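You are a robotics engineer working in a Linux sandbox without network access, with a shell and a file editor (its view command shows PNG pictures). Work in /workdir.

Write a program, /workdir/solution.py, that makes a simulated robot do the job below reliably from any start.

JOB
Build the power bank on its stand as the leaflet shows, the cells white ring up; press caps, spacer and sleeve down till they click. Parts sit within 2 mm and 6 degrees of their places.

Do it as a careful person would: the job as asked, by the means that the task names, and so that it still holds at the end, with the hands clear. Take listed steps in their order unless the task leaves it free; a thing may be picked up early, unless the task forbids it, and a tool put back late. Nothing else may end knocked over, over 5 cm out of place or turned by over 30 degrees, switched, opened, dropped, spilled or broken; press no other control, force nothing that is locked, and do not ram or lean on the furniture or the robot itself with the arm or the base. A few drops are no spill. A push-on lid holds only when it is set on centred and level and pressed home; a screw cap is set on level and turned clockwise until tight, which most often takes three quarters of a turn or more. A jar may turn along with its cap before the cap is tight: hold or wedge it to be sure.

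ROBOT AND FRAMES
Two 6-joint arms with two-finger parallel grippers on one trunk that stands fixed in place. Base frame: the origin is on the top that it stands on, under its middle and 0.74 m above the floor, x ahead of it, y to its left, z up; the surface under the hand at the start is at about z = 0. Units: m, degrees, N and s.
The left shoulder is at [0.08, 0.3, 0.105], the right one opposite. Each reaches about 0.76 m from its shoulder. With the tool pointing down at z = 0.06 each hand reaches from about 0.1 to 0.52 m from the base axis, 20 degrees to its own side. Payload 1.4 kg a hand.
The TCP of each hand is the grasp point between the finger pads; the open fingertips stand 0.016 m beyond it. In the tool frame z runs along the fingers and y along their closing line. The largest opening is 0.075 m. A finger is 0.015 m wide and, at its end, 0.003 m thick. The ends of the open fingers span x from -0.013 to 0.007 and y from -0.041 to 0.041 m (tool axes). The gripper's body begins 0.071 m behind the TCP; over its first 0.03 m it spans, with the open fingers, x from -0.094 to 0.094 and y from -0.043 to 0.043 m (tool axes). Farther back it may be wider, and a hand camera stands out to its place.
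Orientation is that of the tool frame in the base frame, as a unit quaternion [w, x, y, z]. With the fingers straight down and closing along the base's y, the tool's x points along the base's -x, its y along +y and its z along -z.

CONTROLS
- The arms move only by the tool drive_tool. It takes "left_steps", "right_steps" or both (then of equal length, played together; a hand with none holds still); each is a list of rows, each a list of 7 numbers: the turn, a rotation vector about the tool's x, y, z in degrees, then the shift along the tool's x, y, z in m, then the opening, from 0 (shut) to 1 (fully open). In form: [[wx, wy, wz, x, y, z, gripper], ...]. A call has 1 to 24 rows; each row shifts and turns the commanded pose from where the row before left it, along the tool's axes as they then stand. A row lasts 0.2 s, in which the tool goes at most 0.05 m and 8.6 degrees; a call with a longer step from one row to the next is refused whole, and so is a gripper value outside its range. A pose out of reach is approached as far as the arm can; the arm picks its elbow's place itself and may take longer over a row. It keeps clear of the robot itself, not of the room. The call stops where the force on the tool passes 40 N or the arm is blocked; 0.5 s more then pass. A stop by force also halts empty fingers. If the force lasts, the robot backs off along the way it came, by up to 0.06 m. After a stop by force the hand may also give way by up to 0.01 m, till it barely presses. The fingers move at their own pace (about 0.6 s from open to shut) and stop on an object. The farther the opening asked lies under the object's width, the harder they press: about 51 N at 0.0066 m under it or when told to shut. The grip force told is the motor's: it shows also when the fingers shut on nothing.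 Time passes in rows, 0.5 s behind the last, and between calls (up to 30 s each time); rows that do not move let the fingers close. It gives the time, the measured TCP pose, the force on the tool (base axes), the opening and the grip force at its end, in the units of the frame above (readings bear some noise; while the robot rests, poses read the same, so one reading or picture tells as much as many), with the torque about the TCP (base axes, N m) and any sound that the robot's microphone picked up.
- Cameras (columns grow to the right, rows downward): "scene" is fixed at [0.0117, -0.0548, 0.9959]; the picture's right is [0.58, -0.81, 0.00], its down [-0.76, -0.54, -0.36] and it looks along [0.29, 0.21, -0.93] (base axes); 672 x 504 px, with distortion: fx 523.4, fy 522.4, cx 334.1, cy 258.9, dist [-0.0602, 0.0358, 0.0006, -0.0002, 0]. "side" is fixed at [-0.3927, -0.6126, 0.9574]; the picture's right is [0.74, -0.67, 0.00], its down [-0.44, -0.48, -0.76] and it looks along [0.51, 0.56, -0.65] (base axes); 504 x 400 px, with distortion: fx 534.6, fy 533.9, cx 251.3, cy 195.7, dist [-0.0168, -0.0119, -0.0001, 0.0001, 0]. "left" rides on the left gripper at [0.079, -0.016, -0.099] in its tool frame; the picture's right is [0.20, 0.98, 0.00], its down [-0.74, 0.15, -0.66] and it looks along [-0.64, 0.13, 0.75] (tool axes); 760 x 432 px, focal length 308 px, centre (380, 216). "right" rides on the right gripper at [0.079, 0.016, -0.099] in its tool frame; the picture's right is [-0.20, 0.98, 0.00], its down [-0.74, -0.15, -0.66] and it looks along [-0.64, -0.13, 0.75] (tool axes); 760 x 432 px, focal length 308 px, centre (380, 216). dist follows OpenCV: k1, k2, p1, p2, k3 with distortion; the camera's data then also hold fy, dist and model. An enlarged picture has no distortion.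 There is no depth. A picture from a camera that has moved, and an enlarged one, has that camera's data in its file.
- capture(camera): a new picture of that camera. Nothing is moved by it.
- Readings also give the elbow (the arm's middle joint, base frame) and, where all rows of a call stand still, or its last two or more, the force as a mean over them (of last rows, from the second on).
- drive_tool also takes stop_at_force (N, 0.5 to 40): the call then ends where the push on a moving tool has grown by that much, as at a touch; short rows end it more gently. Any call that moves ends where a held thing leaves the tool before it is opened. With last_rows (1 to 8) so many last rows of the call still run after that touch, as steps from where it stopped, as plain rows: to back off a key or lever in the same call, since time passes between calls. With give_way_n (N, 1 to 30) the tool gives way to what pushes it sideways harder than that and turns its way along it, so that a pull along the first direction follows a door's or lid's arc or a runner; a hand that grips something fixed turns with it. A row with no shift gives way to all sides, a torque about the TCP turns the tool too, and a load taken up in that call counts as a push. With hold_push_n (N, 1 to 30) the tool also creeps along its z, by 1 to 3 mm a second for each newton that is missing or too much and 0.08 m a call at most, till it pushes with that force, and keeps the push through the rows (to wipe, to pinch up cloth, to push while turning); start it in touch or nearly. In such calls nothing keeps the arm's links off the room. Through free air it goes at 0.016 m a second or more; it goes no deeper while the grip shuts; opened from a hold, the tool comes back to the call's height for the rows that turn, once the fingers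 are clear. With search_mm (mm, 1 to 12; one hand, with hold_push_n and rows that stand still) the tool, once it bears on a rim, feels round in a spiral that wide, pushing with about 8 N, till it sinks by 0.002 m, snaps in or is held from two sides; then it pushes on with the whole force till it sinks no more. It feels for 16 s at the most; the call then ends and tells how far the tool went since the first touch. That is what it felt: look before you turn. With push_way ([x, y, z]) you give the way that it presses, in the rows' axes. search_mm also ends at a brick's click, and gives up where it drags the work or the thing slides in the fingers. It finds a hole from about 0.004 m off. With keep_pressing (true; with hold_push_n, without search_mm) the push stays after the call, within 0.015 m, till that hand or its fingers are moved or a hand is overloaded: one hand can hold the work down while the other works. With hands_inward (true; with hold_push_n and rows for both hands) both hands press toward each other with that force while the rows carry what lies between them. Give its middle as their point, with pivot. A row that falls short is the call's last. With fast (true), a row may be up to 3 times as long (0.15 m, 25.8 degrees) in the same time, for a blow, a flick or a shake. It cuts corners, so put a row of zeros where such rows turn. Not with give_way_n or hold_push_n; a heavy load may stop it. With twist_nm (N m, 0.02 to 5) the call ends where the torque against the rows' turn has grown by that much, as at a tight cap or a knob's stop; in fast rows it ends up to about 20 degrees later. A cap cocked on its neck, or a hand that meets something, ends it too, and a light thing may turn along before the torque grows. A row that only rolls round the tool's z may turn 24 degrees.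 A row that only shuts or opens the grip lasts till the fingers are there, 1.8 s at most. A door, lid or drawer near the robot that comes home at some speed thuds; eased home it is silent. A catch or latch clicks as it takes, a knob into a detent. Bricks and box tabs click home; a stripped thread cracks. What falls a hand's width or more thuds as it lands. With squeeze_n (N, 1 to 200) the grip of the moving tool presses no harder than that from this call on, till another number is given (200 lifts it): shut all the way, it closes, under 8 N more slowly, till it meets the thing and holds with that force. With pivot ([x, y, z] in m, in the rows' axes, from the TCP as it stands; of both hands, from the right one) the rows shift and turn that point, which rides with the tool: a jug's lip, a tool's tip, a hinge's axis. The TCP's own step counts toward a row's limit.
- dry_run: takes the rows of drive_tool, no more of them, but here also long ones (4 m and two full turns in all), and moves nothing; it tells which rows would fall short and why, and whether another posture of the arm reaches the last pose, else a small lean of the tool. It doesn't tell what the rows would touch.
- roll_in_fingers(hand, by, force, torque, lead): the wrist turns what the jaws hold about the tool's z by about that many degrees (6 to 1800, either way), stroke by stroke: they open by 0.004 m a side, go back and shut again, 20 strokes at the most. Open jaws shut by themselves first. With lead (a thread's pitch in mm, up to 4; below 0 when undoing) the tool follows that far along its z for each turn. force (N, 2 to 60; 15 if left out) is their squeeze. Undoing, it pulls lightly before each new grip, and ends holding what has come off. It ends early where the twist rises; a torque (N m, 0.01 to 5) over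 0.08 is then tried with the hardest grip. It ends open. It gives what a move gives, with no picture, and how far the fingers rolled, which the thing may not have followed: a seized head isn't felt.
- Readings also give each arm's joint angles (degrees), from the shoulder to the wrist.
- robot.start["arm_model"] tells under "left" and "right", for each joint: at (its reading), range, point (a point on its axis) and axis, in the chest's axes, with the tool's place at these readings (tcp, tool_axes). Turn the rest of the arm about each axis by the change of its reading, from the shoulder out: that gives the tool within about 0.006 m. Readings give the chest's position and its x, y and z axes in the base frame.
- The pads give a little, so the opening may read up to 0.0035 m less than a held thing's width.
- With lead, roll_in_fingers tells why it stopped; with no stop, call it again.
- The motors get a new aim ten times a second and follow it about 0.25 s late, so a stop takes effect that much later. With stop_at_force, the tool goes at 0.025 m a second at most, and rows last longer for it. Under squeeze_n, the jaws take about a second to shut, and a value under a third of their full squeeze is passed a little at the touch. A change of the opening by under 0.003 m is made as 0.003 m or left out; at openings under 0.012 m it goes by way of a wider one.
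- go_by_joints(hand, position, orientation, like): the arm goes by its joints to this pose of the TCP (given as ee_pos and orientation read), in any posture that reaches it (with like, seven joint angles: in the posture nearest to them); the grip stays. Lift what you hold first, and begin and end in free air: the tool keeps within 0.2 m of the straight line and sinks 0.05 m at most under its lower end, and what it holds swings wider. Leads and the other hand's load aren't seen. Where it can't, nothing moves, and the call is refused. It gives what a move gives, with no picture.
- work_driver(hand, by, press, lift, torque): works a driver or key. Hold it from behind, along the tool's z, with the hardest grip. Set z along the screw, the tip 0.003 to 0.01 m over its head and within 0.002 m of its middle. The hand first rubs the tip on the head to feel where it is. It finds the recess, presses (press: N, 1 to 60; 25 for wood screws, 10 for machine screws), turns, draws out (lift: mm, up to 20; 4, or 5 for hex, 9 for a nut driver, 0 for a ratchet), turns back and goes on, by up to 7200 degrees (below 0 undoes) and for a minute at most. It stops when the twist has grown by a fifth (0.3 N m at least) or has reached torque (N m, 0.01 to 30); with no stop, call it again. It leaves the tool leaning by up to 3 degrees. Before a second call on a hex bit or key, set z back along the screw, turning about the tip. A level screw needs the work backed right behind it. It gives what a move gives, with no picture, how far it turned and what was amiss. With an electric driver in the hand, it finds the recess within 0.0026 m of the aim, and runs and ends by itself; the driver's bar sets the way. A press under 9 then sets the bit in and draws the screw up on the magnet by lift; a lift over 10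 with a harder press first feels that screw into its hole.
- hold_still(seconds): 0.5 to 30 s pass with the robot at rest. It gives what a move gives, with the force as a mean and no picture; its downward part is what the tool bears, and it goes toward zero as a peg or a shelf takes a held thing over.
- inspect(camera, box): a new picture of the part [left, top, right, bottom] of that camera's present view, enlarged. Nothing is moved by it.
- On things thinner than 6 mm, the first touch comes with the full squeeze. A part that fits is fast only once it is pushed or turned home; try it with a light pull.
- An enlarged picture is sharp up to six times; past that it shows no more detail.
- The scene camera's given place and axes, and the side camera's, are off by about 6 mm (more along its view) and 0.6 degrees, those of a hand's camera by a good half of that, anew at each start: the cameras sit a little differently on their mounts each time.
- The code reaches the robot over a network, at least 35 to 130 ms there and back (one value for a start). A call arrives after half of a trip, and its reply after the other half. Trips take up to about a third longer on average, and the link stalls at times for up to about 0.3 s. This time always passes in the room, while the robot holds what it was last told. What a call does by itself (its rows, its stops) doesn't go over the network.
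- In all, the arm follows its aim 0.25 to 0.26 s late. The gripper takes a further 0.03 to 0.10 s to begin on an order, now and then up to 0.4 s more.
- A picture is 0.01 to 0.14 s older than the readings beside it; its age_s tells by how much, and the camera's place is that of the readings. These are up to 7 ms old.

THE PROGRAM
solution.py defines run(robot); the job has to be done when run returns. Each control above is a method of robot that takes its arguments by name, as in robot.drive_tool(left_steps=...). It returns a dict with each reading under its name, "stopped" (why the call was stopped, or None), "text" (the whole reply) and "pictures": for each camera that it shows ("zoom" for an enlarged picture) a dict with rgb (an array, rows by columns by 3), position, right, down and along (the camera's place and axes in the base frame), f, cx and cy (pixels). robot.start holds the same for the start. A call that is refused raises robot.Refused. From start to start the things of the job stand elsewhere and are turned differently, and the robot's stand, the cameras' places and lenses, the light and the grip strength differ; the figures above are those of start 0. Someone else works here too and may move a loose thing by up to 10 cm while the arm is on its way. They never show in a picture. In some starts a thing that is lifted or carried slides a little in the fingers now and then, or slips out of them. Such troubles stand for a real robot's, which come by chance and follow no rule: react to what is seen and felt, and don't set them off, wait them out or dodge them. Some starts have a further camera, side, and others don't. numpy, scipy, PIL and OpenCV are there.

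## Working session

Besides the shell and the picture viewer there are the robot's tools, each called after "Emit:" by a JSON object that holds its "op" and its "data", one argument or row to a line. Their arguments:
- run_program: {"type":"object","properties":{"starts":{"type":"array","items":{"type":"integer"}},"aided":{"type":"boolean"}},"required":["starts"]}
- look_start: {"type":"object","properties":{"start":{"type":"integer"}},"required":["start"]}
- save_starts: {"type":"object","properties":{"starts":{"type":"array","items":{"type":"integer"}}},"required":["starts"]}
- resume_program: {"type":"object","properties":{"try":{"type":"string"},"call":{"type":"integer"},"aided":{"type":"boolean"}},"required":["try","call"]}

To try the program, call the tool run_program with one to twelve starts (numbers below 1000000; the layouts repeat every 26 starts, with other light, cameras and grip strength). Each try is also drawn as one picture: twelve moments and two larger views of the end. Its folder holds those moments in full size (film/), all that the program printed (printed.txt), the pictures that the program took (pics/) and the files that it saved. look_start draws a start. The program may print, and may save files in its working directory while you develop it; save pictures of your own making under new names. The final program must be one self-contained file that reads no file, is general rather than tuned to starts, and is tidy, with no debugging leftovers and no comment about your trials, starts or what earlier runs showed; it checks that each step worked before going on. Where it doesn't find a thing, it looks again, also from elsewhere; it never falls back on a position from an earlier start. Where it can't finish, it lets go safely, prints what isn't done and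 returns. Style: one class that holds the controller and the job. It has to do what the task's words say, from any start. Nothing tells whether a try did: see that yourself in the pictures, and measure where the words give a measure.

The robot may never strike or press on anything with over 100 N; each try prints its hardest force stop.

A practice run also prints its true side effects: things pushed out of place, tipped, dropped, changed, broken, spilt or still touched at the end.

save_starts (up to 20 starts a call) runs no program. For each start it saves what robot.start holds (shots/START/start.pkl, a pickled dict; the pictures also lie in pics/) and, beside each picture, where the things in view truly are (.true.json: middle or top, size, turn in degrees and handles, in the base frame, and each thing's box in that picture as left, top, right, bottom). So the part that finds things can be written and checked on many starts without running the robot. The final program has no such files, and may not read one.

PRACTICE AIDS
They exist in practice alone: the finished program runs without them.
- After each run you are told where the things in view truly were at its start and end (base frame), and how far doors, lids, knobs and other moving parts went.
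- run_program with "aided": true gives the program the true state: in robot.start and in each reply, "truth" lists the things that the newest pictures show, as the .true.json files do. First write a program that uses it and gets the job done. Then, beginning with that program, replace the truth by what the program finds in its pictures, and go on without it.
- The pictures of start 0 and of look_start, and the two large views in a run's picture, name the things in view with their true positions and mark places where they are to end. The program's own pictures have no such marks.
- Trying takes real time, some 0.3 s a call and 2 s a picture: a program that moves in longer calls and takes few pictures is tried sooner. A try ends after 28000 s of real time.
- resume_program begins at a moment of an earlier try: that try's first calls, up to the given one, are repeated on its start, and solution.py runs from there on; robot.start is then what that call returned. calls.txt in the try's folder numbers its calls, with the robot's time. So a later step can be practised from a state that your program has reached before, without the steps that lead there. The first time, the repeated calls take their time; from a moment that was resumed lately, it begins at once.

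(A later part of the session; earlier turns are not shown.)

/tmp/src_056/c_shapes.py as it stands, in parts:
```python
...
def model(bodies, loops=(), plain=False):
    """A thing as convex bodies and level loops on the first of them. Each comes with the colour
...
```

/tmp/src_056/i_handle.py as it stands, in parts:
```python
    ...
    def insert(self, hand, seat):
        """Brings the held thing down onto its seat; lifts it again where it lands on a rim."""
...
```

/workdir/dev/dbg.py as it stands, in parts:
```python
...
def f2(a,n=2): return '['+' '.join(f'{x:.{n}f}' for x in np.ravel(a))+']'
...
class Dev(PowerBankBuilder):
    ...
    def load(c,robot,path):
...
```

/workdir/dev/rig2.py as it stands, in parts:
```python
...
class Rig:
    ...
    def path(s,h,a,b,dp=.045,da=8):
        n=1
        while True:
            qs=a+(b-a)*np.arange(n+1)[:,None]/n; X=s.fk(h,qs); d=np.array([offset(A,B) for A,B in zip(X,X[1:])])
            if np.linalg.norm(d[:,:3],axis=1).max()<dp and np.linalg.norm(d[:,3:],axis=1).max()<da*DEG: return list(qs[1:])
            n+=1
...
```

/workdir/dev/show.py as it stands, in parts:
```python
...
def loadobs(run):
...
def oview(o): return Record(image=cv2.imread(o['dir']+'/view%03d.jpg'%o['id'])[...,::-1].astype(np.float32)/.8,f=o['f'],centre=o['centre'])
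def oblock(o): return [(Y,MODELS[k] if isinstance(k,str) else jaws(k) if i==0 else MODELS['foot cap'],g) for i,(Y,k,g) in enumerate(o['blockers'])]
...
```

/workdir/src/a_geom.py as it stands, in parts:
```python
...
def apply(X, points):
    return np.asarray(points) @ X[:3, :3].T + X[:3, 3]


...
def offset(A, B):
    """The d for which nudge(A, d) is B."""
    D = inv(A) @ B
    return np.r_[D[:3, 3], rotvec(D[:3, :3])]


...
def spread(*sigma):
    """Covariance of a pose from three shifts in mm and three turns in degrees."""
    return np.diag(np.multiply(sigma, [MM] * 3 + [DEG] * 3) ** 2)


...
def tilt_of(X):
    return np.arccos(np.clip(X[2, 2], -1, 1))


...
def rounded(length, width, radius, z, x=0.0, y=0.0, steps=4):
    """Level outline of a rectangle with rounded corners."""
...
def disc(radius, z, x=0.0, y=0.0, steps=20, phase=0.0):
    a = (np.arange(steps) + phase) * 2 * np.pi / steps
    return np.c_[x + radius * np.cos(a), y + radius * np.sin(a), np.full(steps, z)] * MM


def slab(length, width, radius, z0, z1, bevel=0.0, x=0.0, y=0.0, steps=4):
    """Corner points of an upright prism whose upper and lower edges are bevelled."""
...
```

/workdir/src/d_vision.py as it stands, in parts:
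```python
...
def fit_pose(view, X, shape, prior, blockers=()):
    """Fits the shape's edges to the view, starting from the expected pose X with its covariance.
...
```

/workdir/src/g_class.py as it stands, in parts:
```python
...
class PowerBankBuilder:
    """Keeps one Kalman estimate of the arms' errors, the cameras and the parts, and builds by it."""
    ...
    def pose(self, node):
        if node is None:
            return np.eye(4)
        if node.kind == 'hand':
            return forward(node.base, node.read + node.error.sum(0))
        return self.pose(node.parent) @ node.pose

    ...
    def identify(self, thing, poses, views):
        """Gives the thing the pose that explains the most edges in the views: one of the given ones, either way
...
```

View /workdir/v/a.png

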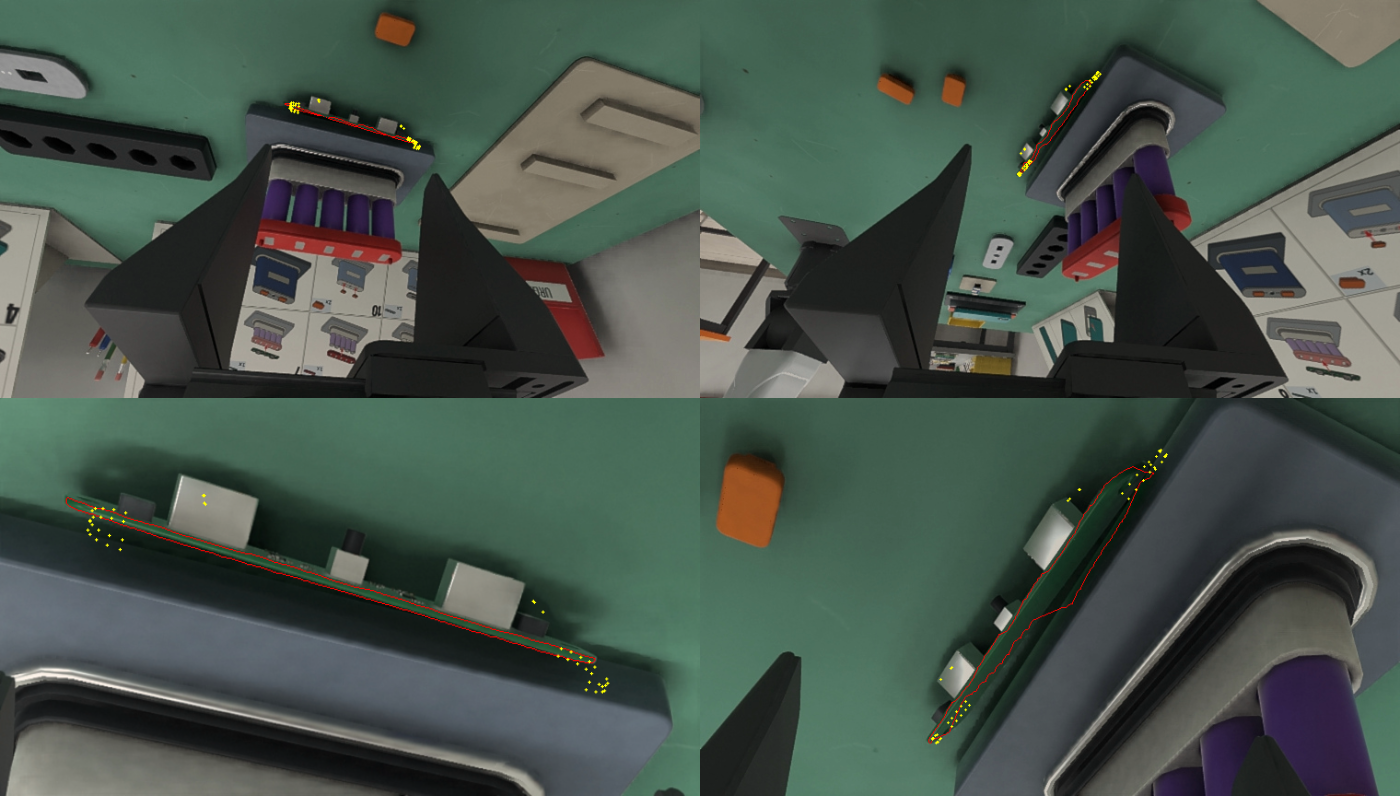

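```bash
cd /workdir; sed -n 1454,1493p runs/056_start126/log.txt | cut -c1-160; grep -n "TROUBLE\|INJECT\|WAYOUT\|PLAN" runs/056_start126/log.txt | cut -c1-170 | head -36 | tail -16; grep -h "PLAN dust" runs/0[45]*_start{22,48,74,100}/log.txt | cut -c1-150
```

```text
759 PLAN dust cap [349 309 0] tilt 0 left w12 skew [0 0] tip [0 0 5] lean 0 roll 0 cost 54.6 seat -26/-1
759 route left 0.0 [28 4 42 6 14 15 6 14 15]
760    mv l 20 t1267 d [-22.5 10.2 -27.3 18.1 30.0 67.2] miss [0.03 -0.01 0.20 -0.07 0.16 -0.21] F [-1.8 0.5 -1.0]
761 observe dust cap left f307 OK m1.00 s1.00 [-1.1 0.8 -1.2 0.1 0.4 -0.5]
762    mv l 4 t1268 d [-0.0 1.5 3.2 -4.5 -0.2 0.7] miss [0.11 -0.10 0.01 -0.32 -0.19 0.22] F [-0.3 0.4 1.0]
763 observe dust cap left f1230 OK m1.00 s1.00 [-0.5 -0.5 1.4 0.1 -0.5 0.1]
764    mv l 6 t1270 d [-0.3 0.8 2.6 -3.3 0.4 -0.5] miss [-0.06 0.02 -0.16 0.13 0.11 -0.08] F [0.3 1.1 0.8]
764 lowered [-0.35 -0.23 -0.55 -0.08 -0.06 -0.02]
765 width dust cap 10.80
766    mv l 6 t1275 d [0.0 -1.9 -3.6 5.5 0.0 0.0] miss [0.10 0.37 -0.18 0.21 -0.10 -0.00] F [0.3 1.1 -1.1]
766 route left 0.0 [6 15 17 -6 -10 15 -6 -10 15]
768    mv l 30 t1282 d [-11.0 -25.4 -1.2 25.3 0.4 104.8] miss [-0.28 -0.11 -0.23 0.00 0.16 -0.26] F [0.0 0.8 -1.0]
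769 observe dust cap left f1230 OK m1.00 s0.36 [1.5 0.3 -2.6 0.4 -1.6 0.1]
770 observe top cap left f307 OK m1.00 s0.59 [-1.4 -0.6 -0.1 -0.1 -0.0 -0.2]
770 observe sleeve left f307 OK m0.97 s0.13 [-0.0 0.3 0.1 0.1 0.0 0.1]
771    mv l 18 t1287 d [-4.1 -15.8 17.6 -2.1 0.9 -4.0] miss [0.13 0.95 -0.62 0.28 -0.15 0.36] F [0.0 -2.1 0.6]
772 observe dust cap left f500 OK m1.00 s0.39 [-0.1 0.0 0.1 0.1 0.2 -0.1]
772 observe top cap left f500 OK m0.97 s0.57 [-1.0 0.3 0.1 0.0 -0.0 0.2]
772 observe sleeve left f500 NO m0.31 s0.15 [-0.1 -0.2 -0.0 -0.1 0.0 0.1]
772 align dust cap [1.24 1.07 -0.00 -0.78 0.11 -0.48] 1.68
773    mv l 13 t1291 d [0.4 0.0 0.0 0.0 0.0 -1.3] miss [-0.14 0.00 0.00 0.00 -0.10 -0.09] F [-0.6 -1.4 -0.5]
774 observe dust cap left f500 OK m1.00 s0.41 [-0.1 0.0 0.1 -0.0 0.5 -0.0]
774 observe top cap left f500 OK m0.99 s0.58 [0.2 -0.1 -0.1 -0.0 -0.2 0.0]
774 observe sleeve left f500 OK m0.65 s0.16 [-0.2 -0.4 -0.1 -0.3 0.1 0.1]
774 align dust cap [0.41 -0.07 -0.00 -0.61 0.38 1.18] 0.47
775    mv l 8 t1293 d [0.0 3.7 0.0 0.0 0.0 0.0] miss [0.00 -0.02 -0.10 0.20 0.10 -0.20] F [-0.9 -0.5 -0.8]
775 misfit dust cap [-0.0 -0.5 2.7 -1.9 0.8 1.4] F [-0.8]
776 misfit dust cap [0.1 -0.2 2.4 -2.7 1.0 1.4] F [5.1]
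777 observe dust cap left f478 OK m1.00 s0.40 [-0.1 -0.0 0.2 -0.1 0.2 -0.0]
777 observe top cap left f478 OK m0.90 s0.53 [-0.1 -0.3 -0.4 -0.1 -0.1 -0.0]
777 observe sleeve left f478 NO None
777 misfit dust cap [0.1 0.1 2.8 -2.6 1.2 1.4] F [5.1]
   TEXT heard: thud
780    mv l 5 t1298 d [-1.5 -5.0 -2.4 1.3 1.5 -2.1] miss [0.01 -0.19 -0.24 -0.20 0.09 -0.20] F [0.2 0.9 -2.2]
781 observe top cap left f537 OK m1.00 s0.60 [0.7 0.4 0.4 0.2 -0.3 -0.3]
781 observe sleeve left f537 OK m0.95 s0.16 [-0.1 0.1 -0.0 0.1 0.0 0.1]
781 observe dust cap left f537 NO m0.25 s1.00 [0.6 5.5 5.6 -1.0 -0.2 0.2]
781 observe dust cap left f537 NO m0.24 s0.96 [5.7 4.7 8.4 -0.3 -1.3 -1.9]
781 LOST dust cap [216 319 109]
781 TROUBLE the dust cap is not where it was let go
1014:522 INJECT top cap ['move', 'travel'] 11 33
1017:522 TROUBLE injected drop
1063:542 PLAN top cap [250 156 1] tilt 2 left w29 skew [0 0] tip [-32 0 4] lean -10 roll -2 cost 5.8 seat 0/-1
1119:576 PLAN dust cap [213 -5 -0] tilt 0 left w12 skew [0 0] tip [0 0 5] lean -0 roll -0 cost 4.6 seat 26/1
1174:611 PLAN dust cap [95 34 1] tilt 0 left w12 skew [0 0] tip [0 0 6] lean -20 roll -0 cost 57.9 seat -26/-1
1190:622 INJECT dust cap ['move', 'travel'] 26 32
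1193:622 TROUBLE injected drop
1240:642 PLAN dust cap [402 196 2] tilt 58 left w12 skew [-30 0] tip [0 0 4] lean -5 roll -29 cost 73.6 aside
1249:650 TROUBLE the left fingers have landed on something
1258:663 PLAN dust cap [403 197 2] tilt 58 left w12 skew [-15 0] tip [0 0 6] lean -5 roll -43 cost 75.0 aside
1259:663 WAYOUT dust cap 2.74 left [16 58 0]
1318:691 PLAN dust cap [400 227 2] tilt 58 left w20 skew [0 -18] tip [0 0 6] lean 27 roll -9 cost 79.0 aside
1324:693 TROUBLE the dust cap is not where it was
1372:714 PLAN dust cap [400 227 2] tilt 58 left w20 skew [15 0] tip [0 0 6] lean 28 roll -14 cost 74.4 aside
1373:714 WAYOUT dust cap 2.14 left [0 60 0]
1436:743 PLAN dust cap [394 282 3] tilt 59 left w20 skew [0 0] tip [0 0 6] lean 29 roll -0 cost 72.2 aside
597 PLAN dust cap [211 -8 -0] tilt 0 left w12 skew [0 0] tip [0 0 6] lean 10 roll -0 cost 2.4 seat 26/1
633 PLAN dust cap [93 32 0] tilt 0 left w12 skew [0 0] tip [0 0 6] lean -20 roll -0 cost 57.9 seat -26/-1
636 PLAN dust cap [213 -6 -0] tilt 0 left w12 skew [0 0] tip [0 0 6] lean 10 roll -0 cost 2.6 seat 26/1
677 PLAN dust cap [94 33 0] tilt 0 left w12 skew [0 0] tip [0 0 6] lean -20 roll 0 cost 60.0 seat -26/1
535 PLAN dust cap [213 -6 -0] tilt 0 left w12 skew [0 0] tip [0 0 6] lean 10 roll 0 cost 1.7 seat 26/1
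570 PLAN dust cap [95 33 0] tilt 0 left w12 skew [0 0] tip [0 0 6] lean -20 roll 0 cost 58.1 seat -26/-1
600 PLAN dust cap [158 63 3] tilt 58 left w12 skew [15 0] tip [0 0 6] lean -5 roll 43 cost 70.7 aside
628 PLAN dust cap [112 18 3] tilt 58 left w20 skew [15 0] tip [0 0 6] lean 28 roll -14 cost 73.1 aside
665 PLAN dust cap [115 15 3] tilt 58 right w20 skew [0 0] tip [0 0 6] lean 28 roll 1 cost 65.6 aside
688 PLAN dust cap [140 39 0] tilt 0 left w12 skew [0 0] tip [0 0 5] lean -0 roll -0 cost 53.5 seat -26/1grep: runs/0[45]*_start48/log.txt: No such file or directory
```

```bash
cd /workdir; ls -d runs/05[0-6]* | wc -l; cat runs/05[0-6]*/printed.txt | grep -v "injected\|built" | sed -e 's/stopped in row [0-9]* //; s/(\(left\|right\) hand)//; s/left\|right/X/; s/; the commanded.*//' | sort | uniq -c | sort -rn | head -48 | cut -c1-130
```

```text
57
     18 spacer: the spacer was not taken over
     17 dust cap: the X arm would meet the robot
     12 plate: the X fingers have landed on something
     12 plate: the X arm was stopped: : the held thing left the tool
     12 cell: no cell is in sight
      9 top cap: the top cap is not where it was
      9 top cap: a place cannot be seen from close by
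      9 spacer: the X arm is blocked
      9 cell: the X arm was stopped: : the held thing left the tool
      8 spacer: the spacer is not where it was
      8 plate: the plate was not gripped well
      8 dust cap: the dust cap was not gripped well
      8 cell: the X arm would meet the robot
      8 board: the board is not where it was
      7 spacer: the spacer is not home
      7 cell: the cell is not where it was let go
      6 top cap: the top cap sits badly in the fingers
      6 spacer: the X fingers have landed on something
      6 fetched dust cap 0
      6 dust cap: the dust cap is not where it was
      6 board: no board is in sight
      5 withdrawing: the spacer was not taken over
      5 board: the board was not gripped well
      5 board: the X arm was stopped: : the held thing left the tool
      5 Not fitted: spacer, cell, bridge, board, sleeve, top cap, dust cap.
      5 Giving up: the spacer could not be fitted.
      4 cell: the X arm has no clear way
      4 Not fitted: plate, spacer, cell, bridge, board, sleeve, top cap, dust cap.
      4 Giving up: the plate could not be fitted.
      3 withdrawing: the X arm is blocked
      3 plate: the plate sits badly in the fingers
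      3 plate: no plate is in sight
      3 dust cap: the X fingers have landed on something
      3 cell: the X fingers have landed on something
      2 top cap: the X fingers have landed on something
      2 top cap: the X arm was stopped: : the held thing left the tool
      2 the X arm would meet the robot
      2 spacer: a place cannot be seen from close by
      2 foot cap: the foot cap was not gripped well
      2 foot cap: the foot cap is not where it was
      2 dust cap: the stand is not in sight
      2 dust cap: the dust cap is not home
      2 dust cap: the X arm was stopped: : the held thing left the tool
      2 dust cap: a place cannot be seen from close by
      2 cell: the stand is not in sight
      2 cell: the cell was not taken over
      2 cell: the cell sits badly in the fingers
      2 cell: the cell is not where it was
```

```bash
cd /workdir; cat dev/show.py; ls dev | tr '\n' ' '; sed -n 1,237p src/d_vision.py
```

```text
from ana import *
def loadobs(run):
    O=[]
    with open(sorted(glob.glob(f'/workdir/runs/{run}*/obs.pkl'),key=len)[0] if '/' not in run else run+'/obs.pkl','rb') as f:
        while True:
            try: O.append(pickle.load(f))
            except EOFError: break
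    d=os.path.dirname(f.name)
    for o in O: o['dir']=d
    return O
def oview(o): return Record(image=cv2.imread(o['dir']+'/view%03d.jpg'%o['id'])[...,::-1].astype(np.float32)/.8,f=o['f'],centre=o['centre'])
def oblock(o): return [(Y,MODELS[k] if isinstance(k,str) else jaws(k) if i==0 else MODELS['foot cap'],g) for i,(Y,k,g) in enumerate(o['blockers'])]
def show(run,ns,cols=2,k=1,gamma=.7,lines=True,out='/workdir/v/a.png',crop=None):
    O=loadobs(run); ims=[]
    for n in ns:
        L=[o for o in O if o['n']==n and o['kind'] in MODELS]; v=oview(L[0]); L=[o for o in L if o['id']==L[0]['id']]
        im=draw(v,[],k,gamma)
        for o in L if lines else []:
            X=o['fit'].pose if o['fit'] else o['Z']; P=outline(v,X,MODELS[o['kind']],5/k,oblock(o))[0]
            for p in np.round((pixels(v,apply(X,P))+.5)*k-.5).astype(int): im[p[1],p[0]]=(0,255,255) if o['good'] else (0,0,255)
        if crop: im=im[int(crop[1]*k):int(crop[3]*k),int(crop[0]*k):int(crop[2]*k)]
        ims.append(im)
    mont(ims,cols,out,ns)
if __name__=='__main__':
    a=sys.argv; show(a[1],[int(x) for x in a[2].split(',')],**eval('dict(%s)'%(a[3] if len(a)>3 else '')))
__pycache__ ana.py brk.py cam.py cv.py dbg.py drops.py ed.py edges.py ex5.py exp_foot.py ext.py fallback_041.py fallback_050.py ff.py ff2.py final_v0.py fit0.py fitdry.py fitdry2.py fitdry3.py fitdry4.py fitdry5.py fitdry6.py fitdry7.py fitdry8.py idt.py kin.py lg.sh lib.py make.py mall.py mflip.py mk.py mock.py mont.py mstray.py mv.py plot.py ref2.py refine.py resurvey.py rig.py rig2.py shapes0.py show.py slides.py sol_camp.py sol_drop.py sol_dry.py sol_full.py sol_part.py steps.py survey.py sv.py tr.py why.py wt.py 

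# ---------------------------------------------------------------- pictures

TABLE_COLOUR = np.array([85.0, 125.0, 104.0], np.float32)


def table_gain(rgb):
    """Gains that bring the green table top to its usual colour; None where it doesn't show."""
    r, g, b = (pixels := rgb[::4, ::4].reshape(-1, 3).astype(np.float32)).T
    table = pixels[(g > 1.3 * r) & (g > 1.06 * b) & (b > 1.05 * r) & (g < 2.6 * r) & (g > 40) & (g < 250)]
    if len(table) < 0.04 * len(pixels):
        return None
    lit = table[table[:, 1] >= np.median(table[:, 1])]
    return TABLE_COLOUR / np.median(lit, axis=0)


def camera_pose(picture):
    axes = np.c_[picture['right'], picture['down'], picture['along']]
    return frame(Rotation.from_matrix(axes).as_matrix(), picture['position'])


def pixels(view, points):
    """Where points in the camera's axes lie in the view."""
    return points[..., :2] / np.maximum(points[..., 2:], 1e-3) * view.f + view.centre


def rays(view, where):
    where = (np.asarray(where, float) - view.centre) / view.f
    return np.concatenate([where, np.ones_like(where[..., :1])], -1)


def inside(view, where, border=0):
    height, width = view.image.shape[:2]
    return np.all((where >= border) & (where <= [width - 1 - border, height - 1 - border]), -1)


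def sample(image, where):
    where = np.asarray(where, np.float32)
    return cv2.remap(image, where[..., 0], where[..., 1], cv2.INTER_LINEAR, borderMode=cv2.BORDER_REPLICATE)


def shrunk(view, factor):
    if factor <= 1:
        return view
    image = cv2.resize(view.image, None, fx=1 / factor, fy=1 / factor, interpolation=cv2.INTER_AREA)
    return Record(image=image, f=view.f / factor, centre=(view.centre + 0.5) / factor - 0.5)


def coarsened(view):
    """The view at the size at which its colours are read."""
    if not hasattr(view, 'coarse'):
        view.coarse = shrunk(view, view.f / 1050)
    return view.coarse


def cropped(view, where, margin):
    low = np.maximum(where.min(0) - margin, 0).astype(int)
    high = (where.max(0) + margin).astype(int)
    return Record(image=view.image[low[1]:high[1], low[0]:high[0]], f=view.f, centre=view.centre - low)


def outline(view, X, shape, step, blockers=()):
    """Points on the edges that the shape shows from pose X in the camera's axes, about a step of pixels
    apart, with their outward normals in the picture, their colour weights and the share that is in sight.
    Blockers are (pose in the camera's axes, model, margin)."""
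    eye = inv(X)[:3, 3]
    lines = [(points, weights, k, True) for k, (points, weights) in enumerate(shape.bodies) if weights]
    lines += [(points, weights, 0, False) for points, weights in shape.loops
              if (eye[2] > points[0, 2]) == (points[0, 2] > 0)]
    found = []
    for points, weights, owner, hull in lines:
        seen = apply(X, points)
        where = pixels(view, seen)
        a = cv2.convexHull(where.astype(np.float32), returnPoints=False)[:, 0] if hull else np.arange(len(points))
        b = np.roll(a, -1)
        along = where[b] - where[a]
        length = np.linalg.norm(along, axis=1) + 1e-9
        count = int(np.clip(length.sum() / step, 10, 400))
        run = (np.arange(count) + 0.5) * length.sum() / count
        k = np.searchsorted(np.cumsum(length), run)
        t = 1 + (run - np.cumsum(length)[k]) / length[k]
        t = (t * seen[a[k], 2] / (t * seen[a[k], 2] + (1 - t) * seen[b[k], 2]))[:, None]
        sense = np.sign(np.sum(where[a, 0] * where[b, 1] - where[a, 1] * where[b, 0]))
        found.append(np.c_[points[a[k]] * (1 - t) + points[b[k]] * t, sense * unit(along[k])[:, ::-1] * [1, -1],
                           np.tile(weights, (count, 1)), np.full(count, owner)])
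    found = np.vstack(found)
    points, owner = found[:, :3], found[:, 8]
    shown = np.ones(len(points), bool)
    for k, bounds in enumerate(shape.bounds):
        shown &= (owner == k) | ~hidden(eye, points + unit(points - eye) * (0.03 if shape.plain else -MM), bounds, 0.15 * MM)
    seen = apply(X, points)
    clear = shown & inside(view, pixels(view, seen), 4) & (seen[:, 2] > 0.02)
    for Y, other, margin in blockers:
        ends = apply(inv(Y), seen - unit(seen) * (2.5 * margin + 0.5 * MM))
        for bounds in other.bounds:
            clear &= ~hidden(inv(Y)[:3, 3], ends, bounds, margin)
    found = found[clear]
    return found[:, :3], found[:, 3:5], found[:, 5:8], clear.sum() / max(shown.sum(), 1)


def edge_offsets(view, where, normals, weights, reach):
    """How far along each normal the best edge of the wanted colour lies, and whether there is one."""
    steps = np.arange(-reach - 3, reach + 4)
    line = where[:, None] + steps[None, :, None] * normals[:, None]
    aside = 1.5 * (normals[:, ::-1] * [-1, 1])[:, None]
    profile = np.einsum('ijk,ik->ij', sum(sample(view.image, line + k * aside) for k in (-1, 0, 1)) / 3, weights)
    fall = (profile[:, :-4] + 2 * profile[:, 1:-3] - 2 * profile[:, 3:-1] - profile[:, 4:]) / 6
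    steps = steps[3:-3]
    peak = (fall[:, 1:-1] >= fall[:, :-2]) & (fall[:, 1:-1] >= fall[:, 2:])
    score = np.where(peak, fall[:, 1:-1] * np.exp(-0.5 * (steps / (0.8 * reach)) ** 2), -1)
    i, j = np.arange(len(where)), score.argmax(1)
    before, best, after = fall[i, j], fall[i, j + 1], fall[i, j + 2]
    fine = np.clip(0.5 * (before - after) / np.minimum(before - 2 * best + after, -1e-6), -0.5, 0.5)
    return steps[j] + fine, (score[i, j] > 0) & (best > 3)


def pixel_rates(view, X, points, normals):
    """How far edge points move along their normals in the picture as the pose is nudged."""
    seen = apply(X, points)
    g = np.c_[normals, -np.sum(normals * seen[:, :2], 1) / seen[:, 2]] * view.f / seen[:, 2:] @ X[:3, :3]
    return np.c_[g, np.cross(points, g)]


def rough_pose(view, X, shape, prior, blockers):
    """The best match of the outline among poses that the prior allows, and the step of that search in pixels."""
    middle = (shape.low + shape.high) / 2
    rates = pixel_rates(view, X, np.tile(middle, (2, 1)), np.eye(2))
    scatter = rates @ prior @ rates.T
    reach = min(3 * np.sqrt(np.linalg.eigvalsh(scatter)[-1]) + 3, 300)
    factor = max(1.0, reach / 18)
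    small = shrunk(view, factor)
    smooth = cv2.GaussianBlur(small.image, (0, 0), 0.9)
    slopes = [cv2.Sobel(smooth, -1, 1, 0) / -8, cv2.Sobel(smooth, -1, 0, 1) / -8]
    span = np.arange(-round(reach / factor), round(reach / factor) + 1)
    moves = np.stack(np.meshgrid(span, span), -1).reshape(-1, 2)
    unlikely = 0.02 * np.sum(moves @ np.linalg.inv(scatter / factor ** 2 + np.eye(2)) * moves, 1)
    toward = unit(X[:3, :3].T @ apply(X, middle))
    radius = (shape.high - shape.low)[:2].max() / 2 * small.f / X[2, 3]

    def tries(sigma):
        count = min(int(2.5 * sigma * radius / 2 + 0.5), 5)
        return np.linspace(-2.5 * sigma, 2.5 * sigma, 2 * count + 1) if count else [0.0]

    best = (-np.inf, X, moves[0] * 0)
    variances, axes = np.linalg.eigh(prior[3:, 3:])
    for angle, scale in itertools.product(tries(np.sqrt(variances[-1])),
                                          tries(np.sqrt(toward @ prior[:3, :3] @ toward) / X[2, 3])):
        Y = nudge(X, np.r_[toward * scale * X[2, 3], axes[:, -1] * angle])
        points, normals, weights, _ = outline(small, Y, shape, max(2, radius / 9), blockers)
        if len(points) < 6:
            continue
        where = pixels(small, apply(Y, points))[:, None] + moves
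        score = np.zeros(len(moves))
        for w in np.unique(weights, axis=0):
            these = np.all(weights == w, 1)
            fall = sum(sample(slope @ w.astype(np.float32), where[these]) * normals[these, k, None]
                       for k, slope in enumerate(slopes))
            score += np.clip(fall, -3, 6).sum(0)
        score = score / len(points) - unlikely
        if score.max() > best[0]:
            best = (score.max(), Y, moves[score.argmax()])
    _, Y, move = best
    ray = unit(apply(Y, middle))
    swing = frame(rot(np.cross(ray, unit(rays(small, pixels(small, ray) + move)))))
    d = offset(X, Y) + prior @ rates.T @ np.linalg.solve(scatter + 1e-3 * np.eye(2), move * factor)
    Z = nudge(X, d)
    Z[:3, 3] += unit(apply(swing @ Y, middle)) * np.linalg.norm(apply(Z, middle)) - apply(Z, middle)
    return Z, factor


def fit_pose(view, X, shape, prior, blockers=()):
    """Fits the shape's edges to the view, starting from the expected pose X with its covariance.
    Gives the pose, the information that the picture holds about it, its pull against the expectation,
    the matched share of the edges in sight, and the share that is in sight; None where next to nothing is."""
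    points, normals, _, _ = outline(view, X, shape, 12, blockers)
    if len(points) < 5:
        return None
    rates = pixel_rates(view, X, points, normals)
    reach = 2.5 * np.sqrt(np.sum(rates @ prior * rates, 1).mean())
    view = cropped(view, pixels(view, apply(X, shape.corners)), 3 * reach + 20)
    Y = X
    if reach > 9:
        Y, factor = rough_pose(view, X, shape, prior, blockers)
        reach = 4 * factor
    stiffness = np.linalg.inv(prior)
    for reach in (max(reach, 4), max(reach / 1.5, 4), max(reach / 2.5, 3), max(reach / 4, 3), 3):
        level = shrunk(view, reach / 7)
        reach = int(round(min(reach, 7)))
        points, normals, weights, share = outline(level, Y, shape, 4, blockers)
        if len(points) < 8:
            return None
        where = pixels(level, apply(Y, points))
        offsets, good = edge_offsets(level, where, normals, weights, reach)
        goal = where + offsets[:, None] * normals
        for _ in range(3):
            miss = np.sum((goal - pixels(level, apply(Y, points))) * normals, 1)
            rates = pixel_rates(level, Y, points, normals)
            w = good / (1 + (miss / (0.35 * reach)) ** 2) ** 2 * min(1.0, 60 / len(points))
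            information = rates.T @ (rates * w[:, None])
            Y = nudge(Y, np.linalg.solve(information + stiffness, rates.T @ (w * miss) + stiffness @ offset(Y, X)))
    close = max(1.2, 0.3 * MM * view.f / Y[2, 3])
    return Record(pose=Y, information=information, pull=stiffness @ offset(X, Y),
                  match=np.mean(good & (np.abs(miss) < close)), share=share, count=len(points))


def cell_end(view, X):
    """Which end of a cell shows where the pose X has its top: 1 for the white ring round the nub, -1 for the
    plain metal one, and 0 where it faces away."""
    where = pixels(view, apply(X, [disc(radius, 64.3) for radius in np.linspace(2.5, 5.8, 10)]))
    if unit(inv(X)[:3, 3] - EZ * 0.064)[2] < 0.2 or not inside(view, where).all():
        return 0
    white = sample(view.image, where).min(-1)
    return np.sign(np.median(np.ptp(white, axis=0)) / white.mean() - 0.15)


def mosaic(whole, tiles, zoom):
    """One undistorted view from enlarged pictures of the same camera, evened out in brightness."""
    height, width = np.multiply(whole['rgb'].shape[:2], zoom)
    view = Record(image=np.zeros((height, width, 3), np.float32), f=whole['f'] * zoom,
                  centre=np.array([whole['cx'], whole['cy']]) * zoom - 0.5)
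    gain = table_gain(whole['rgb'])
    gain = np.ones(3) if gain is None else gain
    for tile in tiles:
        k = view.f / tile['f']
        move = np.c_[np.eye(2) * k, view.centre - k * (np.array([tile['cx'], tile['cy']]) - 0.5)]
        rgb = tile['rgb'].astype(np.float32)
        same = cv2.warpAffine(whole['rgb'], np.c_[np.eye(2) * zoom / k, (0.5 * (zoom - 1) - move[:, 2]) / k],
                              rgb.shape[1::-1], borderMode=cv2.BORDER_REPLICATE)
        rgb *= (gain * np.median((same[::6, ::6] + 1.0) / (rgb[::6, ::6] + 1.0))).astype(np.float32)
        cv2.warpAffine(rgb, move, (int(width), int(height)), view.image, borderMode=cv2.BORDER_TRANSPARENT)
    return view


# ---------------------------------------------------------------- finding things

# Ranges of log(red / green), log(blue / green) and brightness.
```

```bash
cd /workdir; export OMP_NUM_THREADS=1; cat dev/ext.py; cat > /tmp/rf.py <<'E'
import sys; sys.path.insert(0,'/workdir/dev')
from show import *
U=np.array([MM]*3+[DEG]*3)
def board(w,dx=0,dy=0,dz=0):
    return model([(slab(101.8, 18.5, 5.8, 0, 1.6), (-1, 0.7, -0.2))] +
                   [(slab(14.2+dx, 6.6+dy, 0.3, 1.6, 10.2+dz, 0, x, steps=1), w) for x in PORTS],
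                   [(disc(1.85, 1.6, x), (1, -0.6, 0)) for x in PINS] +
                   [(rounded(12.6, 5, 0.1, 10.2, x, steps=1), DARK) for x in PORTS])
V={'old':board(None),'L':board(LIGHT),'R':board((1,-.6,0)),'RB':board((.8,-.8,.4))}
res={k:[] for k in V}; tags=[]
for r in sorted(glob.glob('/workdir/runs/056*')):
    try: O=loadobs(r)
    except Exception: continue
    O=[o for o in O if o['kind']=='board' and o['fit'] and o['fit'].match>.7 and o['fit'].share>.3]
    for o in O[::max(1,len(O)//10)]:
        v=oview(o); row={}
        for k,m in V.items():
            f=fit_pose(v,o['fit'].pose,m,spread(1,1,1,.7,.7,.7),oblock(o)); row[k]=f and np.r_[f.match,f.count,offset(o['fit'].pose,f.pose)/U]
        if all(x is not None for x in row.values()):
            tags.append(o['held']+2*o['built'])
            for k in V: res[k].append(row[k])
tags=np.array(tags); np.set_printoptions(precision=2,suppress=True,linewidth=150)
for t in (0,1,2):
  for k in V:
    a=np.array(res[k])[tags==t]; print(t,k,len(a),a.mean(0),a[:,2:].std(0),'min %.2f'%a[:,0].min())
E
python3 /tmp/rf.py
```

```text
import sys; sys.path.insert(0,"/workdir/dev")
from mock import *
# re-does the colour search of an examination, then identify (the close views stay where they were)
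for path in sys.argv[1:]:
    b=Dev.load(None,path); k,poses,u=b.extra; t=b.things[k]; b.note=lambda *a:None
    region=np.c_[apply(poses[0],t.shape.middle)[:2]+[[-.08],[.08]],[0,.03+b.stack_height()]]
    P=likely_poses(b.sights(b.views[:2]+b.views[4:],t),t.shape,t.part.rests,region,.004)[:3]
    ok=PowerBankBuilder.identify(b,t,[X for X,_ in P],b.views[2:4]); X=b.pose(t)
    print(path[5:].replace('_start','s').replace('/state_close',' ')[:-4],t.kind,'true',u and (f2(np.array(u['centre'])*1e3,0),u.get('tilt')),'old',f2(apply(poses[0],t.shape.middle)*1e3,0),'new',f2(apply(P[0][0],t.shape.middle)*1e3,0),'%.2f'%P[0][1],ok,f2(apply(X,t.shape.middle)*1e3,0),'%.0f'%(tilt_of(X)/DEG),flush=True)
0 old 66 [  0.86 197.85  -0.03   0.03   0.06  -0.02   0.09  -0.  ] [0.14 0.11 0.16 0.18 0.17 0.07] min 0.64
0 L 66 [  0.8  253.56  -0.02   0.03   0.05  -0.     0.04  -0.01] [0.14 0.09 0.14 0.14 0.13 0.08] min 0.49
0 R 66 [  0.8  253.53  -0.03   0.03   0.05   0.     0.04  -0.01] [0.14 0.08 0.14 0.13 0.13 0.09] min 0.46
0 RB 66 [  0.8  253.56  -0.03   0.03   0.05   0.     0.04  -0.01] [0.13 0.08 0.13 0.13 0.13 0.08] min 0.46
1 old 33 [  0.86 225.52  -0.04   0.    -0.04  -0.03  -0.08  -0.  ] [0.38 0.04 0.21 0.07 0.23 0.04] min 0.77
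1 L 33 [  0.85 310.91   0.08   0.04  -0.15   0.01  -0.19   0.  ] [0.27 0.04 0.19 0.08 0.2  0.03] min 0.75
1 R 33 [  0.83 310.88   0.07   0.04  -0.18   0.01  -0.21  -0.  ] [0.27 0.04 0.19 0.09 0.21 0.03] min 0.73
1 RB 33 [  0.83 310.88   0.07   0.04  -0.18   0.01  -0.21  -0.  ] [0.27 0.04 0.19 0.09 0.21 0.03] min 0.73
2 old 13 [  0.89 110.62  -0.06   0.03  -0.1   -0.     0.18  -0.02] [0.1  0.04 0.19 0.13 0.12 0.06] min 0.83
2 L 13 [  0.81 149.15   0.01   0.02   0.     0.09   0.17   0.  ] [0.05 0.03 0.14 0.19 0.1  0.07] min 0.73
2 R 13 [  0.8  148.46   0.01   0.02  -0.02   0.09   0.18  -0.01] [0.06 0.03 0.16 0.14 0.09 0.06] min 0.70
2 RB 13 [  0.8  148.46   0.01   0.02  -0.02   0.09   0.18  -0.01] [0.06 0.04 0.17 0.14 0.09 0.06] min 0.71
```

```bash
cd /workdir; export OMP_NUM_THREADS=1; cat > /tmp/rf2.py <<'E'
import sys; sys.path.insert(0,"/workdir/dev")
from mock import *
def board(w):
    return model([(slab(101.8, 18.5, 5.8, 0, 1.6), (-1, 0.7, -0.2))] +
                   [(slab(14.2, 6.6, 0.3, 1.6, 10.2, 0, x, steps=1), w) for x in PORTS],
                   [(disc(1.85, 1.6, x), (1, -0.6, 0)) for x in PINS] +
                   [(rounded(12.6, 5, 0.1, 10.2, x, steps=1), DARK) for x in PORTS])
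for path in sorted(glob.glob('runs/05[2-6]*/state_close*.pkl')):
  d=pickle.load(open(path,'rb'))
  if d['things'][d['extra'][0]].kind!='board' or len(d['views'])<5: continue
  out=[]
  for w in (None,LIGHT):
    b=Dev.load(None,path); k,poses,u=b.extra; t=b.things[k]; t.shape=board(w); L=[]
    b.note=lambda *a:L.append(a[2]) if a[0]=='identify' else None
    ok=PowerBankBuilder.identify(b,t,poses,b.views[2:4]); X=b.pose(t)
    best=max(L[0].split(),key=lambda s:int(s.split(':')[1].split('/')[0]))
    out+=[ok,f2(apply(X,t.shape.middle)*1e3,0),'%.0f'%(tilt_of(X)/DEG),best,'|']
  print(path[5:].replace('_start','s').replace('/state_close',' ')[:-4],u and (f2(np.array(u['centre'])*1e3,0),u.get('tilt')),*out,flush=True)
E
timeout 560 python3 /tmp/rf2.py
```

```text
054s81 802 ('[374 119 5]', 0) True [371 115 6] 1 0r:698/91 | True [371 115 5] 1 0r:923/88 |
054s85 554 ('[421 349 18]', 0) True [410 355 13] 1 0r:797/95 | True [410 355 13] 1 0r:1089/94 |
054s85 583 ('[324 258 6]', 126) True [317 263 6] 124 125r:427/99 | True [317 263 5] 124 125r:431/99 |
054s85 612 ('[233 267 6]', 126) True [226 262 11] 48 45:621/93 | True [225 269 6] 126 125r:579/100 |
054s85 647 ('[234 265 6]', 126) True [227 261 11] 49 44:651/97 | True [227 267 6] 129 126:605/100 |
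054s85 674 ('[234 265 6]', 126) True [227 265 6] 126 38:630/93 | True [224 267 6] 126 125r:567/100 |
054s85 698 ('[234 265 6]', 126) True [230 264 6] 132 146:511/100 | True [231 267 6] 132 133:512/100 |
054s85 743 ('[236 273 5]', 0) True [228 273 6] 0 0r:637/90 | True [228 273 5] 0 0r:918/94 |
054s85 773 ('[231 268 5]', 0) True [224 268 5] 0 0r:691/91 | True [224 268 5] 0 0r:990/95 |
054s85 806 ('[240 278 5]', 0) True [234 278 5] 0 0r:661/90 | True [234 278 5] 0 0r:982/94 |
054s85 836 ('[228 291 5]', 0) True [222 292 6] 1 4:560/93 | True [221 291 5] 0 3:771/95 |
054s85 931 ('[326 162 95]', 0) True [321 167 94] 0 1:630/88 | True [321 167 94] 0 0r:972/90 |
054s89 312 ('[338 96 130]', 4) True [234 27 5] 179 180r:727/99 | True [234 27 5] 179 180r:727/99 |
054s89 384 ('[377 58 5]', 0) True [374 66 6] 1 0r:607/88 | True [374 66 5] 0 0r:731/85 |
054s89 405 ('[452 -8 5]', 0) True [449 2 5] 0 0r:706/88 | True [449 2 5] 0 0r:1003/90 |
055s101 659 ('[294 233 5]', 0) True [291 233 6] 1 0r:608/91 | True [291 233 6] 1 0r:843/94 |
055s101 687 ('[312 240 5]', 0) True [310 238 5] 0 0r:549/89 | True [310 238 5] 0 0r:739/87 |
055s101 715 ('[403 241 5]', 0) True [400 239 6] 1 0r:731/90 | True [400 239 6] 1 0r:997/90 |
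055s109 632 ('[374 384 6]', 126) False [367 392 4] 143 143:442/98 | True [369 388 6] 125 125:477/98 |
055s109 639 ('[374 384 6]', 126) True [369 388 6] 125 125r:313/100 | True [369 388 6] 125 125r:311/99 |
055s109 662 ('[374 384 6]', 126) True [368 388 6] 125 125r:386/95 | True [368 388 6] 125 125r:435/95 |
055s109 682 ('[374 384 6]', 126) False [365 395 6] 125 125r:353/96 | False [365 394 -0] 121 121:316/86 |
055s109 718 ('[374 384 6]', 126) False [370 389 4] 120 120:280/86 | True [367 388 6] 126 125r:259/82 |
055s109 783 ('[374 384 6]', 126) True [367 389 6] 126 127:316/100 | True [367 389 6] 125 125r:290/100 |
055s109 805 ('[374 384 6]', 126) True [368 388 6] 125 125r:324/100 | True [368 388 6] 126 125r:355/100 |
055s109 835 ('[406 373 6]', 126) True [400 378 6] 125 125r:551/100 | True [400 378 6] 125 125r:551/100 |
055s109 872 ('[405 372 5]', 0) True [399 376 5] 1 0r:719/89 | True [399 376 5] 1 0r:869/86 |
055s109 900 ('[412 329 5]', 0) True [406 334 5] 1 0r:690/89 | True [406 334 5] 1 0r:876/87 |
055s109 923 ('[412 329 5]', 0) True [406 332 5] 1 0r:732/92 | True [406 332 5] 1 0r:971/90 |
056s104 519 ('[300 278 10]', 0) True [301 273 6] 1 0r:708/93 | True [301 275 8] 0 0r:902/94 |
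056s112 430 ('[404 239 18]', 0) True [405 253 17] 1 7:609/90 | True [406 253 16] 1 0r:869/92 |
056s112 461 ('[281 55 6]', 126) False [285 74 6] 125 125r:182/79 | False [287 74 8] 115 115:210/71 |
056s112 481 ('[281 55 6]', 126) False [281 66 6] 125 125r:282/86 | False [281 66 6] 125 125r:354/81 |
056s112 502 ('[281 55 6]', 126) False [290 76 8] 121 121:234/93 | False [286 69 5] 122 122:227/73 |
056s112 578 ('[281 55 6]', 126) False [287 69 5] 127 127:245/89 | False [286 75 6] 125 125r:290/77 |
056s112 598 ('[281 55 6]', 126) True [285 66 6] 124 124:342/90 | True [285 66 6] 124 124:325/91 |
056s112 623 ('[281 55 6]', 126) True [293 67 11] 51 55:183/73 | False [286 68 6] 125 125r:126/86 |
056s121 416 ('[394 213 10]', 0) True [396 199 9] 1 0r:644/88 | True [396 199 9] 1 0r:766/90 |
```

```bash
cd /workdir; export OMP_NUM_THREADS=1; cat >> /tmp/rf.py <<'E'
a,b=np.array(res['old']),np.array(res['L'])
k=np.argsort(b[:,0])[:14]; print(np.c_[a[k,:2],b[k,:2],tags[k]].T)
E
python3 /tmp/rf.py | tail -5; python3 dev/show.py 056_start112 603,625 "cols=2,gamma=.8"; sed -n 1370,1377p runs/056_start112/log.txt | cut -c1-150
```

```text
[[  0.64   0.68   0.69   0.68   0.72   0.76   0.7    0.73   0.69   0.65   0.86   0.84   0.76   0.71]
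 [208.    78.    78.    79.    78.   286.    79.    78.    80.   288.   304.   125.   325.    87.  ]
 [  0.49   0.61   0.62   0.62   0.63   0.63   0.63   0.65   0.65   0.66   0.66   0.68   0.68   0.68]
 [288.    99.    99.   100.    99.   344.   100.    99.   104.   367.   396.   154.   369.   110.  ]
 [  0.     0.     0.     0.     0.     0.     0.     0.     0.     0.     0.     0.     0.     0.  ]]
598 PLAN board [289 66 8] tilt 124 left w2 skew [0 0] tip [0 -3 5] lean 1 roll 34 cost 36.1 aside
598 route right 0.0 [62 31 -27 -60 -8 13 -60 -8 13]
600    mv r 27 t946 d [-121.9 -40.0 34.0 1.6 15.9 -76.3] miss [-0.40 0.48 -0.74 -0.24 -0.10 0.00] F [0.9 -0.9 1.1]
600 route left 0.0 [0 -8 13 -71 -3 26 -71 1 37]
602    mv l 25 t953 d [-71.8 8.7 23.7 -46.9 26.4 27.8] miss [-0.15 -0.30 0.16 0.40 -0.20 0.51] F [0.7 0.4 1.2]
603 observe board left f307 NO m0.45 s1.00 [-0.1 -0.3 -8.7 0.5 1.9 -0.3]
603 observe board left f307 NO m0.38 s0.81 [-12.0 -6.5 -35.8 0.5 -0.5 1.3]
603 LOST board [285 66 6]
```

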